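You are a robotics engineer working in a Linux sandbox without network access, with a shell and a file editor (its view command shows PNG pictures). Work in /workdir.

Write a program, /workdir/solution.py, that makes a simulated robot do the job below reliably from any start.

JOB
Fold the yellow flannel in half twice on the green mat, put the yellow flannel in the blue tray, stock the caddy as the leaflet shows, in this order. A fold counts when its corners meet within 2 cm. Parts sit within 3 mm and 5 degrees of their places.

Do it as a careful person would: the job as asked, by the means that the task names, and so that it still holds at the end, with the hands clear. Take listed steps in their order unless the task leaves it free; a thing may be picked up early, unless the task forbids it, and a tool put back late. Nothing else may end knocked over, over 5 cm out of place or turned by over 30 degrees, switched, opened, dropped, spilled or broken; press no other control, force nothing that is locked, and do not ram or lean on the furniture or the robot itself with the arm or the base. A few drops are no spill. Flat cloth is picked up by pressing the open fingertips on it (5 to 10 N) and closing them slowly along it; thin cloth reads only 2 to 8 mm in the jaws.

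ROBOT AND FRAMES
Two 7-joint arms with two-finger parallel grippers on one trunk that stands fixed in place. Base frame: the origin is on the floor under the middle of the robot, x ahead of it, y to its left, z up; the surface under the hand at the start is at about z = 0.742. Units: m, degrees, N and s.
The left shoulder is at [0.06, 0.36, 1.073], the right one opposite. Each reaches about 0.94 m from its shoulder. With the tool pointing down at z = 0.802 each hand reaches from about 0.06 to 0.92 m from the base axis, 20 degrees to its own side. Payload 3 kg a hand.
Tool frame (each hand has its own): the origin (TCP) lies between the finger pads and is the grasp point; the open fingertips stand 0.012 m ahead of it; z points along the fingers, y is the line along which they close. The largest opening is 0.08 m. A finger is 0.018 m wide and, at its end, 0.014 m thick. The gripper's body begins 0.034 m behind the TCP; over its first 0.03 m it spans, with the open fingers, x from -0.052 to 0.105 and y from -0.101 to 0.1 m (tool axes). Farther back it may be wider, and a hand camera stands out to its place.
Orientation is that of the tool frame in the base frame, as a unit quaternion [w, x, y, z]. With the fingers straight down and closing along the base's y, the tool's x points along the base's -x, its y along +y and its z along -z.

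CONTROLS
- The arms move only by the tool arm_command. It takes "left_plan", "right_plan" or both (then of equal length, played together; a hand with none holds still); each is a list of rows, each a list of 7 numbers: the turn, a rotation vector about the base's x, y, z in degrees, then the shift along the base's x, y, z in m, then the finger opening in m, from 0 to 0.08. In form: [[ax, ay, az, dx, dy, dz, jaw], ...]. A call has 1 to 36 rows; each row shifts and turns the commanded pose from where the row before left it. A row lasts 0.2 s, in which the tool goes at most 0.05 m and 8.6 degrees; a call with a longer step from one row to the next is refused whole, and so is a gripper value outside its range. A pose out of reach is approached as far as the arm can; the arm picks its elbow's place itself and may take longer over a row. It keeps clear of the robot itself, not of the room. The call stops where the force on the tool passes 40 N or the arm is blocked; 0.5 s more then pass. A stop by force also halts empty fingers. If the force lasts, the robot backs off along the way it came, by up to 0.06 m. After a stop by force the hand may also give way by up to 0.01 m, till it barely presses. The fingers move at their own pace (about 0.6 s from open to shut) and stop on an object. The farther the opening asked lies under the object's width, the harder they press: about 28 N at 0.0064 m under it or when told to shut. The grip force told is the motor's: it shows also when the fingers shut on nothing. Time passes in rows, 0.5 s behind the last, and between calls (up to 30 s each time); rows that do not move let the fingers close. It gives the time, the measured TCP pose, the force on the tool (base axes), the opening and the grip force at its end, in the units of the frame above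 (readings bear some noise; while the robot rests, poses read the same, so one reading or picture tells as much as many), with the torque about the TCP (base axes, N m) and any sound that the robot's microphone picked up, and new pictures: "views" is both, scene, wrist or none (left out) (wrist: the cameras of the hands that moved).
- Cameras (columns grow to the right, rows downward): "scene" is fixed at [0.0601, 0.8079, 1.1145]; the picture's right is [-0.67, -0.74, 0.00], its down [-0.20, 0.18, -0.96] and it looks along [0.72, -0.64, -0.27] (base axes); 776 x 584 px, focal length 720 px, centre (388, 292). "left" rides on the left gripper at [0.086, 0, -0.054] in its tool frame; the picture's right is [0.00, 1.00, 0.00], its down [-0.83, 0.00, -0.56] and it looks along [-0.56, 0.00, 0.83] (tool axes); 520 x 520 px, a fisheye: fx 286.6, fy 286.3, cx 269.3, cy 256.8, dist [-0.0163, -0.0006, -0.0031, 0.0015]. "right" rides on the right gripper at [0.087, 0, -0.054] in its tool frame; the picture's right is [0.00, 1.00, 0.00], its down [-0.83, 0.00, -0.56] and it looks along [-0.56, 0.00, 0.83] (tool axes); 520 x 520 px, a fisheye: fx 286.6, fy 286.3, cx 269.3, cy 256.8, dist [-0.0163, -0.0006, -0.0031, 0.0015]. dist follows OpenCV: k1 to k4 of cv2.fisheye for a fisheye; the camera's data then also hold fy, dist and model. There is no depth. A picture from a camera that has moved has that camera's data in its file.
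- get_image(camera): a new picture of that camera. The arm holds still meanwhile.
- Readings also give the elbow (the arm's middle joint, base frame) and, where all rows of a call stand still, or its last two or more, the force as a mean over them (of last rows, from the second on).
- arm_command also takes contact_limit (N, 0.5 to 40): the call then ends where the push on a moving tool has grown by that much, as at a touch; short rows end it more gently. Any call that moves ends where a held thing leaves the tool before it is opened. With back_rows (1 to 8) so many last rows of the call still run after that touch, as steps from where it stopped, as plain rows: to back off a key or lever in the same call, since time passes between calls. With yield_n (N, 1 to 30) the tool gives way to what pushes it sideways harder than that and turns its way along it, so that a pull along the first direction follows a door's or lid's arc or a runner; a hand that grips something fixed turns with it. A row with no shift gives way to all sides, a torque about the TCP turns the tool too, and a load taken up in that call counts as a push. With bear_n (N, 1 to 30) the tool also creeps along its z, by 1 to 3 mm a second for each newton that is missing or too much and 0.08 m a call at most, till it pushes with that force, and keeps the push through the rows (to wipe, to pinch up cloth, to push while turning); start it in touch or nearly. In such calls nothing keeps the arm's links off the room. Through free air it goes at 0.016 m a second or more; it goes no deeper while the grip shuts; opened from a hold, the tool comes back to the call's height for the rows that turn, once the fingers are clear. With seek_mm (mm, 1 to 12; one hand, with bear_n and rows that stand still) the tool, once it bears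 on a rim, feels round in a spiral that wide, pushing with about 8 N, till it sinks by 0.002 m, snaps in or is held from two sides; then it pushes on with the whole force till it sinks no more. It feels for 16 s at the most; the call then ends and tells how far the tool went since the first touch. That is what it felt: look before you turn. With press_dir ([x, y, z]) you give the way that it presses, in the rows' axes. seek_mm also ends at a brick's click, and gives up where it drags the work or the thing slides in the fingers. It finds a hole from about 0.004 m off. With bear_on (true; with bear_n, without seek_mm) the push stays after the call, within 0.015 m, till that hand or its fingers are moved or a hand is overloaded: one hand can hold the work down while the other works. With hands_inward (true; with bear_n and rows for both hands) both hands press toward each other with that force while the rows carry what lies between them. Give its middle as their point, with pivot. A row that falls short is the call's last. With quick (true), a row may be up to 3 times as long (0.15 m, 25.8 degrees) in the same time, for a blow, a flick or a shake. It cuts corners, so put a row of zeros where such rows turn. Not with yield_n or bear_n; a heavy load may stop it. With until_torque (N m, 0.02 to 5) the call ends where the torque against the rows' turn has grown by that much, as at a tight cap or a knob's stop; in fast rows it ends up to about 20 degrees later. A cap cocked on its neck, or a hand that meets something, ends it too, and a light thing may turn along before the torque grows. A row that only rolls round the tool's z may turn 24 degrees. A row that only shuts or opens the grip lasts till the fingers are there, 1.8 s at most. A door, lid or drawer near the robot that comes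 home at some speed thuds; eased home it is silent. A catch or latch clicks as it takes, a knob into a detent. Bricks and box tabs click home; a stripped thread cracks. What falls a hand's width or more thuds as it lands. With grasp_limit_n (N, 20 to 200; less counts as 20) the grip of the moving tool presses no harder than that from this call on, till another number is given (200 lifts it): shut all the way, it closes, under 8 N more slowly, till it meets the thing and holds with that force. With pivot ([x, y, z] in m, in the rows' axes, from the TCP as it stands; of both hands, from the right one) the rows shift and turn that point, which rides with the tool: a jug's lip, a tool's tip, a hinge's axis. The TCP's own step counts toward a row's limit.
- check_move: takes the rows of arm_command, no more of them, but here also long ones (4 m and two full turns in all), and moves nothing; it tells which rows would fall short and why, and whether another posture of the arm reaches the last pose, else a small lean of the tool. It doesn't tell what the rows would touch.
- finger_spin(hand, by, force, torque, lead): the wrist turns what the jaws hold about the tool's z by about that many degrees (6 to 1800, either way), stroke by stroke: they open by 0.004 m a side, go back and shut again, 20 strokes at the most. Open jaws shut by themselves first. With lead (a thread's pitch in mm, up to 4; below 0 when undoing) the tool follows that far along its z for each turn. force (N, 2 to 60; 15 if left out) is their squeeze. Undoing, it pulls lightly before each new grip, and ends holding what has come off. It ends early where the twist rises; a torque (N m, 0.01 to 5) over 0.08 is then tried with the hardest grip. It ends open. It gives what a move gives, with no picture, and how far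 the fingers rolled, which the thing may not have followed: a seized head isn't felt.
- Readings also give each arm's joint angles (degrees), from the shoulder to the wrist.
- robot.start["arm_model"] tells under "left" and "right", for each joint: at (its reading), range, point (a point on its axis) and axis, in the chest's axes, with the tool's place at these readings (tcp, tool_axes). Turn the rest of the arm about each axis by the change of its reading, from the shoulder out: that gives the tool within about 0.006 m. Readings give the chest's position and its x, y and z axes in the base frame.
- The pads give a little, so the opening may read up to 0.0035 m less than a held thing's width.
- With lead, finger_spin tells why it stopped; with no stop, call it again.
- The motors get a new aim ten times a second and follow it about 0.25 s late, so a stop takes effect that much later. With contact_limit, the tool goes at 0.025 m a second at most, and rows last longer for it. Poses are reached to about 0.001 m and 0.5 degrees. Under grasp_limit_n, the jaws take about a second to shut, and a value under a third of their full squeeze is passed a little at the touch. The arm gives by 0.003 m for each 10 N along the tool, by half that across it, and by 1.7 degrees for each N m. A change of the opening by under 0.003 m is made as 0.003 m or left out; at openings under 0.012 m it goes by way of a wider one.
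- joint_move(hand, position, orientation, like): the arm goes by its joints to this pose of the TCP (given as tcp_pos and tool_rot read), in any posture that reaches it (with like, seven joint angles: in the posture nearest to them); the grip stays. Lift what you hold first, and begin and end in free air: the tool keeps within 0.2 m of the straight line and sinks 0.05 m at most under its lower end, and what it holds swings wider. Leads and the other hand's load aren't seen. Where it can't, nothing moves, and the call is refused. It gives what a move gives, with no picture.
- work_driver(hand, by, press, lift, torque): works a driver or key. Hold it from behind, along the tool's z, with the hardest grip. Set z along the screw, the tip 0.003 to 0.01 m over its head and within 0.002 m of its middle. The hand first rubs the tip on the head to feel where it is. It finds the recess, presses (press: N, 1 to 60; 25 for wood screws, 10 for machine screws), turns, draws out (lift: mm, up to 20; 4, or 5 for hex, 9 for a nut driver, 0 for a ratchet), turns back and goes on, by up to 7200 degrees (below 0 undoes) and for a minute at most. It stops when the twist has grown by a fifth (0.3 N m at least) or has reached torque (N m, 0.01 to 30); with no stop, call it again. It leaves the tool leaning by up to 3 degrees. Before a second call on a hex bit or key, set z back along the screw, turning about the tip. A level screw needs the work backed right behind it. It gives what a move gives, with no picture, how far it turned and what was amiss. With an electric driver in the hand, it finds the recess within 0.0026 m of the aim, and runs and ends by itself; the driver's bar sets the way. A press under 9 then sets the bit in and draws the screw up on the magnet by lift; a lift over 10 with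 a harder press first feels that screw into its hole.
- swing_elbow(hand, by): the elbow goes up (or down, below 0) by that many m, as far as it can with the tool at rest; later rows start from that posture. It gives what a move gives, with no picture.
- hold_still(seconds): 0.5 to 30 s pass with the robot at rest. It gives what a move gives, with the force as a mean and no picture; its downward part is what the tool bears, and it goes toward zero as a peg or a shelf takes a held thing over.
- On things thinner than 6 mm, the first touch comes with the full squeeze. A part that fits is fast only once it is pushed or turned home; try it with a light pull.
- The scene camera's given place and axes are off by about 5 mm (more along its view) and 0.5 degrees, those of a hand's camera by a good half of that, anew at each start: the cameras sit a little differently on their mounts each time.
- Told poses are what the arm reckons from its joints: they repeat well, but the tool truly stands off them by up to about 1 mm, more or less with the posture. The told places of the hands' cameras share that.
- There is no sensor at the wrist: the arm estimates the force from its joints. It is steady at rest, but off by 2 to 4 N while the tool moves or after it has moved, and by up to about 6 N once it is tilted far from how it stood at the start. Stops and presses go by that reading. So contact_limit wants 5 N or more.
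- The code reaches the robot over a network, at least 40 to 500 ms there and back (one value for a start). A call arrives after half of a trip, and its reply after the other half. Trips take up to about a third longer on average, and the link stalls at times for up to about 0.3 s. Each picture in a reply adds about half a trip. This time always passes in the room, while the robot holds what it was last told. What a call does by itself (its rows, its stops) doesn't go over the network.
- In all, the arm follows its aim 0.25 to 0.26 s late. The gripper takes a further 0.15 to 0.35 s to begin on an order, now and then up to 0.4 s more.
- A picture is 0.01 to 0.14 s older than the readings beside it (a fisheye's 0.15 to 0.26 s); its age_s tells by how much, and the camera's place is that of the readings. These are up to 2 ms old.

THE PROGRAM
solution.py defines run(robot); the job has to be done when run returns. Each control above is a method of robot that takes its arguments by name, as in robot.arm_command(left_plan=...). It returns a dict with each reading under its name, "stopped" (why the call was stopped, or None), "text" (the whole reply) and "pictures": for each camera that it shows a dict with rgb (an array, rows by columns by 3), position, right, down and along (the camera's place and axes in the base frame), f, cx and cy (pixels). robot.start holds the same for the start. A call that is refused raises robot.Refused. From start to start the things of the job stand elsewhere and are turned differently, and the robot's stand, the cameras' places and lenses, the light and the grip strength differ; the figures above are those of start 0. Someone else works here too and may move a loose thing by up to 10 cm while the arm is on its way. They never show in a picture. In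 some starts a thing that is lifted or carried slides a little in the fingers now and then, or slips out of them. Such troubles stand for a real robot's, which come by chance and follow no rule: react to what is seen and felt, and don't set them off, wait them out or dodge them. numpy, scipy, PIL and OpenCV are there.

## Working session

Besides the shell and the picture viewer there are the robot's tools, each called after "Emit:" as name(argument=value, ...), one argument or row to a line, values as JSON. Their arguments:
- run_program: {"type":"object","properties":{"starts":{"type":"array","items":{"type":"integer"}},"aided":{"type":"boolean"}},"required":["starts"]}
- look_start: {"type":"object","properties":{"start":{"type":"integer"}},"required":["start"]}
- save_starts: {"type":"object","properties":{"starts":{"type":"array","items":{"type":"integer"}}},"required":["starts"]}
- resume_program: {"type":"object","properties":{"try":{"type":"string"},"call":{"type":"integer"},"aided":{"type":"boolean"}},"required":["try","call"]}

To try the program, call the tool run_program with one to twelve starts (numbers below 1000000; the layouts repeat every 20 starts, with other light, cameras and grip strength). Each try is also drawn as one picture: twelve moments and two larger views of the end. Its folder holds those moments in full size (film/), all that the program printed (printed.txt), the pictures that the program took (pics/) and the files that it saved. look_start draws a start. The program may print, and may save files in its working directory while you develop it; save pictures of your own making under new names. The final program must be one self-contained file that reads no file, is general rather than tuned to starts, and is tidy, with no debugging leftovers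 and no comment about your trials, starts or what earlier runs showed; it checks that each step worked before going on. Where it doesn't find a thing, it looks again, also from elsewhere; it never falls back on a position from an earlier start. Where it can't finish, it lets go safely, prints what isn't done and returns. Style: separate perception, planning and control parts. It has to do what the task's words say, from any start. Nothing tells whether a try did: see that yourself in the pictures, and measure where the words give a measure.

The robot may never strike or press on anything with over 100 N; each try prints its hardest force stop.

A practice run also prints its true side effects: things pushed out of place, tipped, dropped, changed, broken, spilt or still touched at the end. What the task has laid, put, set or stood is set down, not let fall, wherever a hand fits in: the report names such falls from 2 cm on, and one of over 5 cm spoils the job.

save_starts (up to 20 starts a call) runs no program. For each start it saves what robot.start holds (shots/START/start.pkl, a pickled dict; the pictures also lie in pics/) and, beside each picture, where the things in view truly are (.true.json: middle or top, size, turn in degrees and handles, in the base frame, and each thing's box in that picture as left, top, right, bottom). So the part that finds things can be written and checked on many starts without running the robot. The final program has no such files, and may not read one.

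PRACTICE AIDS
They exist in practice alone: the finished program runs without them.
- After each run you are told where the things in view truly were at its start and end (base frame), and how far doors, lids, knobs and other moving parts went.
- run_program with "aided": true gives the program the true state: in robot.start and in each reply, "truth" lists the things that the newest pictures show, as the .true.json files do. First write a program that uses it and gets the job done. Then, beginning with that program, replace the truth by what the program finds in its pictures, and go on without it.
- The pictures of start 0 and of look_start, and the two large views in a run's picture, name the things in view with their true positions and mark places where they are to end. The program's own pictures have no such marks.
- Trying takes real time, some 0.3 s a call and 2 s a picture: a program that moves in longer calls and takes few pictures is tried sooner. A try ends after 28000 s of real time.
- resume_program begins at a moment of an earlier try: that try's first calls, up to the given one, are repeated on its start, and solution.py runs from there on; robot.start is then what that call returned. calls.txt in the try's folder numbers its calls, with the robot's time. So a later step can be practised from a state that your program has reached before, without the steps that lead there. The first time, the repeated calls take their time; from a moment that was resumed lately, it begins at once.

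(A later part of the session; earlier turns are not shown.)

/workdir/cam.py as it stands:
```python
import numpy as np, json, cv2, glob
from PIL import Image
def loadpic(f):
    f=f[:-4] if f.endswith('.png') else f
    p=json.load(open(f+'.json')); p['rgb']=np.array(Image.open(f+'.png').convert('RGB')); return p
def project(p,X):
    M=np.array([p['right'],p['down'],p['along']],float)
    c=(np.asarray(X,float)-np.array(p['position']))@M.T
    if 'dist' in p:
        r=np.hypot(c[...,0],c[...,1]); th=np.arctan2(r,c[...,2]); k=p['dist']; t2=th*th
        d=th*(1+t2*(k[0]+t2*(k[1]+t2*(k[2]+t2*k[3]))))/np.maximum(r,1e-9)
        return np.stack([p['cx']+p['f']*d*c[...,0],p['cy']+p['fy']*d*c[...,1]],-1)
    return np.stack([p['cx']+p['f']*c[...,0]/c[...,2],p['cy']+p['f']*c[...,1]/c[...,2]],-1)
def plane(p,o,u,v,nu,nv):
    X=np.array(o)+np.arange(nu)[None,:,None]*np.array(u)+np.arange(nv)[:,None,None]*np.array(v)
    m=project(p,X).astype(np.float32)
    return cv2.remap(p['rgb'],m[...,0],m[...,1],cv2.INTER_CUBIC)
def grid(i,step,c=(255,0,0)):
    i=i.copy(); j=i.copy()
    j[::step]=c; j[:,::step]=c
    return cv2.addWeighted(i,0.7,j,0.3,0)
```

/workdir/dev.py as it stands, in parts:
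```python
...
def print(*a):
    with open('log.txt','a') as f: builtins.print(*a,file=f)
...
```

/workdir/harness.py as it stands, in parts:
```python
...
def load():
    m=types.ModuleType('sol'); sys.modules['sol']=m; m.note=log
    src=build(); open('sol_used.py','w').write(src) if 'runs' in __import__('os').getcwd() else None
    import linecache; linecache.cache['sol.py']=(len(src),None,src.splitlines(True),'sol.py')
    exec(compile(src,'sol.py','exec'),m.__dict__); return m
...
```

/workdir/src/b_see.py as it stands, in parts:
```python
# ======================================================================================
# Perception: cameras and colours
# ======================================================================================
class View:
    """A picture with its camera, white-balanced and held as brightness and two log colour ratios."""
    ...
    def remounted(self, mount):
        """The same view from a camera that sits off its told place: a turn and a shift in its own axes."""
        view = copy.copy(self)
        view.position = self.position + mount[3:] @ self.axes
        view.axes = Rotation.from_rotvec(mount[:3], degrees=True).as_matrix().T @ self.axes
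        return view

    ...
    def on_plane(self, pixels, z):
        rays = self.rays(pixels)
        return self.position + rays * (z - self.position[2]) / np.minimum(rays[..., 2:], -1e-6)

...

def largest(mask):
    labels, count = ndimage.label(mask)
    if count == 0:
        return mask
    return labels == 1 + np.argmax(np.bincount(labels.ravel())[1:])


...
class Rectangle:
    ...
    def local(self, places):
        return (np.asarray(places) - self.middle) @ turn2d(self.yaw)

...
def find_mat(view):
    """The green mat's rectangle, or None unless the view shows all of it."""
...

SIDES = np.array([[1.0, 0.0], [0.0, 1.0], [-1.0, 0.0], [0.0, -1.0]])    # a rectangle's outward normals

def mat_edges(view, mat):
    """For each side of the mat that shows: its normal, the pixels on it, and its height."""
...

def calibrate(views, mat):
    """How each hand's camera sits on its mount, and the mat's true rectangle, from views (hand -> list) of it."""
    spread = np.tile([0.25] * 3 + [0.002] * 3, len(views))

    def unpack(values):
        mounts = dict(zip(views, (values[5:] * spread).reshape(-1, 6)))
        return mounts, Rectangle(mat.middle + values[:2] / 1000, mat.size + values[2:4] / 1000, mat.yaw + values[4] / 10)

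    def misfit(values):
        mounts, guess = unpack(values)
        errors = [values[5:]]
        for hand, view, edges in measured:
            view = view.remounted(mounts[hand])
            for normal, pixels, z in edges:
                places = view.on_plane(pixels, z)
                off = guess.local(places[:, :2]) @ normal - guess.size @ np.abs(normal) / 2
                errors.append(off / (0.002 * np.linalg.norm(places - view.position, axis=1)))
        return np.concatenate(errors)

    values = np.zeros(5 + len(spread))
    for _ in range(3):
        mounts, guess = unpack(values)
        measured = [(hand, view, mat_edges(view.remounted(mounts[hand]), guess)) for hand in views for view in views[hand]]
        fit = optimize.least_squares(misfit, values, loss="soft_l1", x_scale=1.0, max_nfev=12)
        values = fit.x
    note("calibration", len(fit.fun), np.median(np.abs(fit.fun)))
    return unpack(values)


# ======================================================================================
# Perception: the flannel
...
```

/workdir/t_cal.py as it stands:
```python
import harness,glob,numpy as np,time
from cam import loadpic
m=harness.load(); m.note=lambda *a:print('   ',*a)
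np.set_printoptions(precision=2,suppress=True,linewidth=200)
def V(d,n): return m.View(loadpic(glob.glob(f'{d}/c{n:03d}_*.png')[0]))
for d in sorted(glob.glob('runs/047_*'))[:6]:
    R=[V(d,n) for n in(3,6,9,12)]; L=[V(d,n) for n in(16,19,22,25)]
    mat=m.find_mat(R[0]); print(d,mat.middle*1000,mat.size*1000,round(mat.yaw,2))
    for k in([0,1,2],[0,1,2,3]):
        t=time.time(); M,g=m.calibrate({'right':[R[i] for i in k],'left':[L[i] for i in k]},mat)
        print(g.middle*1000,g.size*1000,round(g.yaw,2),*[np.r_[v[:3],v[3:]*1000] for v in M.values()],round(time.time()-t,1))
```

View /workdir/v/a.png

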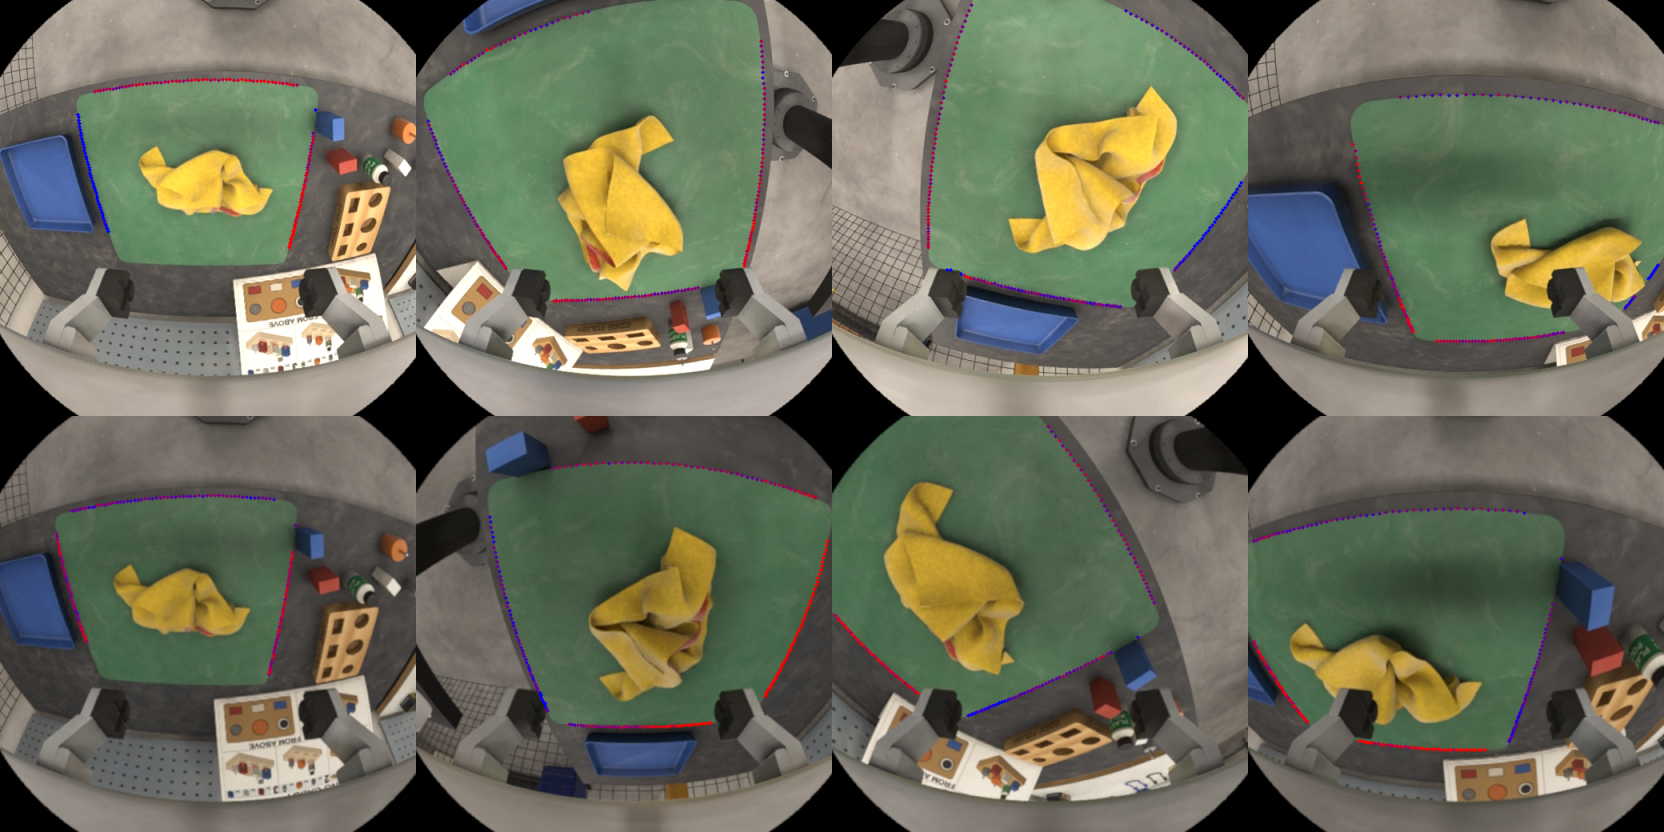

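```bash
cd /workdir; cat > t_cal3.py <<'E'
import harness,glob,numpy as np,time,sys,copy
from cam import loadpic
from scipy import optimize
m=harness.load(); m.note=lambda *a:None
np.set_printoptions(precision=2,suppress=True,linewidth=200)
def V(d,n): return m.View(loadpic(glob.glob(f'{d}/c{n:03d}_*.png')[0]))
for d in sorted(glob.glob('runs/047_*'))[:6]:
    R=[V(d,n) for n in(3,6,9,12)]; L=[V(d,n) for n in(16,19,22,25)]
    print(d,R[0].focal,R[0].centre,L[0].focal,L[0].centre)
    M,g0=m.calibrate({'right':R,'left':L},m.find_mat(R[0]))
    g=m.Rectangle(np.array([0.808 if g0.middle[0]>0.78 else 0.758,round(g0.middle[1],2)]),np.array([0.41,0.42]),0)
    for h,vs in(('right',R),('left',L)):
        E=[m.mat_edges(v.remounted(M[h]),g0) for v in vs]
        def res(x,mode):
            out=[x[:3]/0.5,x[3:6]/4]
            for k,(v,e) in enumerate(zip(vs,E)):
                v=v.remounted(np.r_[x[:3],x[3:6]/1000])
                if mode==1: v.focal=v.focal*(1+x[6]/100); v.centre=v.centre+x[7:9]; v.dist=v.dist+[x[9]/100,0,0,0]
                if mode==2: v.position=v.position+x[6+3*k:9+3*k]/1000; out.append(x[6+3*k:9+3*k])
                if mode==3: v=v.remounted(np.r_[x[6+3*k:9+3*k],0,0,0]); out.append(x[6+3*k:9+3*k]/0.2)
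                for n,px,z in e:
                    P=v.on_plane(px,z); out.append((g.local(P[:,:2])@n-g.size@np.abs(n)/2)/np.linalg.norm(P-v.position,axis=1)*286*3)
            return np.concatenate(out)
        for mode,n in((0,6),(1,10),(2,18),(3,18)):
            f=optimize.least_squares(res,np.zeros(n),args=(mode,),loss='soft_l1'); print('  ',h,mode,'rms px',round(np.sqrt(np.mean(np.minimum(f.fun**2,25)))/3,3),f.x[:6],f.x[6:] if mode==1 else np.abs(f.x[6:]).max().round(2) if mode else '')
E
python t_cal3.py
```

```text
runs/047_start0 [286.6 286.3] [269.3 256.8] [286.6 286.3] [269.3 256.8]
   right 0 rms px 0.506 [-0.17  0.02 -0.23  3.28  4.78  1.32] 
   right 1 rms px 0.493 [-0.09 -0.22 -0.25  3.22  4.81  0.51] [ 0.17 -1.24 -0.44  0.1 ]
   right 2 rms px 0.34 [-0.26  0.1  -0.16  2.56  4.27  1.27] 0.81
   right 3 rms px 0.331 [-0.16  0.06 -0.14  2.93  4.93  1.18] 0.1
   left 0 rms px 0.888 [ 0.16  1.11  0.05 -3.46  0.79  3.61] 
   left 1 rms px 0.753 [-0.34  0.05 -0.09 -2.15  1.83 -1.43] [ 1.61 -4.11  2.77 -0.55]
   left 2 rms px 0.402 [-0.01  0.71 -0.04 -0.52 -0.72  5.41] 1.9
   left 3 rms px 0.521 [-0.02  0.8   0.08 -1.88 -0.58  4.54] 0.26
runs/047_start11 [286.6 286.3] [269.3 256.8] [286.6 286.3] [269.3 256.8]
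   right 0 rms px 0.607 [-0.11  0.22 -0.09  1.45  0.72  1.09] 
   right 1 rms px 0.596 [-0.35  0.32 -0.08  1.37  1.14 -0.06] [ 0.3   0.36  1.36 -0.02]
   right 2 rms px 0.356 [-0.17  0.35 -0.18  0.41  0.54  0.9 ] 1.36
   right 3 rms px 0.427 [-0.1   0.26 -0.13  1.02  0.86  0.94] 0.14
   left 0 rms px 0.691 [-0.22 -0.16 -0.01 -0.28 -2.59 -3.9 ] 
   left 1 rms px 0.543 [ 0.11 -0.07  0.01 -0.01 -4.28 -0.72] [-0.37  0.21 -2.49 -0.58]
   left 2 rms px 0.321 [-0.31 -0.39 -0.05  1.31 -3.26 -3.27] 1.72
   left 3 rms px 0.398 [-0.26 -0.26  0.    0.46 -3.17 -3.34] 0.18
runs/047_start12 [286.6 286.3] [269.3 256.8] [286.6 286.3] [269.3 256.8]
   right 0 rms px 0.577 [-0.16  0.08  0.17  0.01  0.44  5.3 ] 
   right 1 rms px 0.513 [ 0.16 -0.25  0.14 -0.14 -0.37  5.53] [ 0.27 -1.55 -2.2  -0.49]
   right 2 rms px 0.367 [-0.17  0.04  0.19  0.3   0.47  5.08] 0.98
   right 3 rms px 0.392 [-0.19  0.11  0.19 -0.31  0.2   5.41] 0.11
   left 0 rms px 0.568 [-0.08  0.03  0.13  3.37  0.64 -2.7 ] 
   left 1 rms px 0.526 [-0.56 -0.34  0.09  3.38  1.28 -4.55] [ 0.54 -1.72  2.56 -0.22]
   left 2 rms px 0.327 [-0.09  0.05  0.29  3.04  0.82 -2.7 ] 0.91
   left 3 rms px 0.345 [-0.13  0.06  0.29  2.92  0.46 -2.78] 0.15
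runs/047_start13 [286.6 286.3] [269.3 256.8] [286.6 286.3] [269.3 256.8]
   right 0 rms px 0.801 [-0.21 -0.35  0.27 -1.27  2.17  6.45] 
   right 1 rms px 0.641 [-0.95  1.11  0.3   0.6   3.89  5.48] [-0.54  8.33  5.04  1.35]
   right 2 rms px 0.327 [-0.29 -0.35  0.28 -1.56  1.44  6.94] 2.28
   right 3 rms px 0.345 [-0.21 -0.36  0.23 -1.37  2.02  6.69] 0.26
   left 0 rms px 0.542 [-0.34  0.18 -0.07  2.91 -4.11  1.13] 
   left 1 rms px 0.477 [-0.58  0.62 -0.09  3.25 -3.65 -0.02] [0.05 2.52 1.4  0.35]
   left 2 rms px 0.287 [-0.35  0.22 -0.18  2.82 -4.    1.05] 0.71
   left 3 rms px 0.308 [-0.32  0.19 -0.19  2.99 -3.96  0.98] 0.12
runs/047_start14 [286.6 286.3] [269.3 256.8] [286.6 286.3] [269.3 256.8]
   right 0 rms px 0.499 [-0.22 -0.01  0.11  0.07 -0.34  3.88] 
   right 1 rms px 0.487 [ 0.07 -0.09  0.11  0.04 -0.58  3.87] [-0.01 -0.39 -1.53  0.06]
   right 2 rms px 0.333 [-0.15 -0.01  0.11  0.02  0.26  3.63] 1.19
   right 3 rms px 0.363 [-0.2   0.03  0.07 -0.29 -0.2   3.89] 0.14
   left 0 rms px 0.952 [ 0.12  0.21 -0.05  1.29 -1.44  6.82] 
   left 1 rms px 0.722 [-0.96 -0.1  -0.21  1.99  1.05  1.96] [ 0.5  -0.25  6.73  1.22]
   left 2 rms px 0.316 [ 0.06  0.31 -0.22  0.79 -1.77  6.82] 3.0
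   left 3 rms px 0.396 [ 0.08  0.26 -0.21  1.05 -1.57  6.66] 0.37
runs/047_start17 [286.6 286.3] [269.3 256.8] [286.6 286.3] [269.3 256.8]
   right 0 rms px 0.752 [-0.29  0.18 -0.1  -1.22 -3.69  0.03] 
   right 1 rms px 0.666 [-0.06 -0.19 -0.11 -1.82 -3.79 -1.56] [ 0.2  -2.32 -1.27  0.45]
   right 2 rms px 0.372 [-0.28  0.21 -0.15 -1.61 -3.31 -0.16] 1.51
   right 3 rms px 0.446 [-0.32  0.2  -0.13 -1.6  -3.75 -0.03] 0.15
   left 0 rms px 0.493 [-0.17  0.07  0.05  0.23 -1.66  1.5 ] 
   left 1 rms px 0.462 [ 0.26  0.41  0.08  0.4  -2.18  2.56] [-0.36  1.68 -2.32  0.25]
   left 2 rms px 0.273 [-0.12  0.13 -0.1  -0.03 -1.4   1.27] 1.04
   left 3 rms px 0.325 [-0.12  0.06 -0.11  0.51 -1.55  1.68] 0.19
```

```bash
cd /workdir; python - <<'E'
s=open('src/b_see.py').read()
a=s.index('def calibrate('); b=s.index('# ======================================================================================\n# Perception: the flannel')
s=s[:a]+'''def calibrate(views, mat):
    """How each hand's camera sits on its mount, and where the mat truly lies, from views (hand -> list) of it."""
    shots = [(hand, view) for hand in views for view in views[hand]]

    def unpack(values):
        offsets = values[3:].reshape(-1, 6)
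        mounts = dict(zip(views, offsets[:len(views)] * MOUNT_SPREAD))
        fitted = [view.remounted(mounts[hand] + own * POSE_SPREAD) for (hand, view), own in zip(shots, offsets[len(views):])]
        return mounts, fitted, Rectangle(mat.middle + values[:2] / 1000, MAT_SIZE, mat.yaw + values[2] / 10)

    def misfit(values):
        _, fitted, guess = unpack(values)
        errors = [values[3:]]
        for view, edges in zip(fitted, measured):
            for normal, pixels, z in edges:
                places = view.on_plane(pixels, z)
                off = guess.local(places[:, :2]) @ normal - guess.size @ np.abs(normal) / 2
                errors.append(softened(off / (0.0025 * np.linalg.norm(places - view.position, axis=1))))
        return np.concatenate(errors)

    values = np.zeros(3 + 6 * (len(views) + len(shots)))
    for _ in range(3):
        _, fitted, guess = unpack(values)
        measured = [mat_edges(view, guess) for view in fitted]
        values = optimize.least_squares(misfit, values, method="lm", max_nfev=5 * len(values)).x
    mounts, _, mat = unpack(values)
    return mounts, mat


'''+s[b:]
s=s.replace('''SIDES = np.array''','''MAT_SIZE = np.array([0.41, 0.42])
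MOUNT_SPREAD = np.array([0.25, 0.25, 0.25, 0.0022, 0.0022, 0.004])      # how far off a hand's camera may sit
POSE_SPREAD = np.array([0.07, 0.07, 0.07, 0.0006, 0.0006, 0.0006])      # and the hand from its told pose
SIDES = np.array''')
s=s.replace('''def largest(mask):''','''def softened(errors):
    """Residuals whose squares grow only linearly beyond 1, so that outliers count little."""
    return np.sign(errors) * np.sqrt(2 * (np.sqrt(1 + errors ** 2) - 1))


def largest(mask):''')
open('src/b_see.py','w').write(s)
E
sed -i 's/g.middle\*1000,g.size\*1000/g.middle*1000/; s/print(d,mat.middle.*$/print(d)/; s/\[:6\]:/[:12]:/; s/for k in(\[0,1,2\],\[0,1,2,3\])/for k in([0,1,2,3],[0,1,3])/' t_cal.py; python t_cal.py
```

```text
runs/047_start0
[757.77 -21.8 ] -0.21 [-0.18 -0.02  0.03  2.19  4.38  0.88] [-0.07  0.33  0.    0.46 -1.12  6.33] 3.5
[757.94 -22.25] -0.33 [-0.18 -0.03  0.17  1.73  4.03  0.53] [-0.01  0.2   0.05  1.06 -1.11  6.58] 2.1
runs/047_start11
[757.08 -19.46] 0.05 [-0.13  0.34 -0.21  0.67  0.35  0.38] [-0.27 -0.29 -0.07  1.15 -3.65 -3.83] 3.9
[757.02 -19.64] -0.01 [-0.14  0.32 -0.13  0.75  0.12  0.19] [-0.28 -0.32 -0.01  1.29 -3.61 -3.98] 2.4
runs/047_start12
[757.74  79.44] 0.08 [-0.16  0.08  0.12 -0.27  0.41  5.08] [-0.1   0.07  0.22  2.6   0.49 -2.76] 3.7
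[757.8   79.58] 0.11 [-0.2   0.09  0.09 -0.43  0.31  5.19] [-0.09  0.11  0.22  2.32  0.38 -2.87] 2.2
runs/047_start13
[758.64  30.18] 0.05 [-0.24 -0.34  0.22 -1.52  1.82  7.31] [-0.32  0.25 -0.22  2.7  -3.5   1.09] 3.6
[758.73  30.16] 0.07 [-0.2  -0.34  0.22 -1.75  1.71  7.6 ] [-0.33  0.23 -0.25  2.74 -3.51  1.02] 2.1
runs/047_start14
[ 758.91 -120.49] -0.15 [-0.14 -0.09  0.23  0.14  0.74  3.96] [ 0.03  0.17 -0.12  0.95 -1.09  7.31] 3.4
[ 759.19 -120.58] -0.12 [-0.16 -0.09  0.21 -0.48  0.65  4.02] [ 0.03  0.14 -0.18  0.98 -1.12  7.38] 2.1
runs/047_start17
[808.46 -19.47] -0.08 [-0.26  0.17 -0.07 -1.04 -2.89 -0.12] [-0.09  0.11 -0.04  0.46 -0.93  1.43] 3.3
[808.4  -19.61] -0.13 [-0.23  0.15 -0.02 -0.98 -2.95 -0.37] [-0.1   0.06 -0.01  0.66 -0.97  1.34] 2.0
runs/047_start18
[758.28  29.4 ] -0.18 [-0.18  0.14 -0.09  1.86 -0.08 -6.52] [-0.35  0.1   0.01 -0.5   2.67 -1.94] 3.0
[758.26  29.64] -0.16 [-0.21  0.2  -0.07  1.91 -0.03 -6.34] [-0.34  0.14 -0.   -0.4   2.69 -1.99] 2.0
runs/047_start3
[ 757.54 -220.31] -0.1 [-0.31 -0.13 -0.2   1.93  0.57 -3.7 ] [-0.09 -0.02 -0.09  0.64  0.07 -4.18] 3.7
[ 757.58 -220.23] -0.04 [-0.29 -0.18 -0.3   2.03  0.68 -3.51] [-0.08  0.02 -0.12  0.27  0.04 -4.15] 2.1
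runs/047_start5
[ 757.23 -119.85] 0.08 [-0.2  -0.35 -0.39 -0.9  -2.99  2.11] [ 0.04 -0.06 -0.19 -1.39  0.53  1.08] 3.4
[ 757.11 -119.93] 0.0 [-0.18 -0.34 -0.28 -0.78 -3.14  1.83] [ 0.03 -0.11 -0.13 -0.96  0.33  0.99] 2.1
runs/047_start7
[ 807.5  -119.81] 0.07 [-0.13  0.17  0.05 -1.1   0.78 -0.64] [-0.31  0.03 -0.07  4.73  0.38 -4.18] 3.3
[ 807.36 -119.8 ] 0.06 [-0.14  0.21  0.09 -1.24  0.6  -0.76] [-0.3   0.02 -0.07  4.69  0.25 -4.34] 2.1
runs/047_start8
[757.42 -70.75] -0.11 [-0.12  0.4   0.11 -0.68 -1.08 -5.09] [0.1  0.13 0.04 2.03 2.01 0.21] 3.1
[757.45 -70.53] -0.09 [-0.11  0.43  0.11 -0.86 -1.11 -5.01] [ 0.09  0.12 -0.    2.14  1.79 -0.03] 2.0
runs/047_start9
[ 758.07 -119.13] -0.16 [-0.08 -0.12  0.07 -1.05  2.12  1.92] [ 0.01 -0.    0.04  0.04  1.31  2.76] 3.3
[ 757.91 -118.76] -0.12 [-0.09 -0.08  0.05 -0.82  2.23  2.07] [-0.01  0.02  0.    0.01  1.19  2.47] 2.0
```

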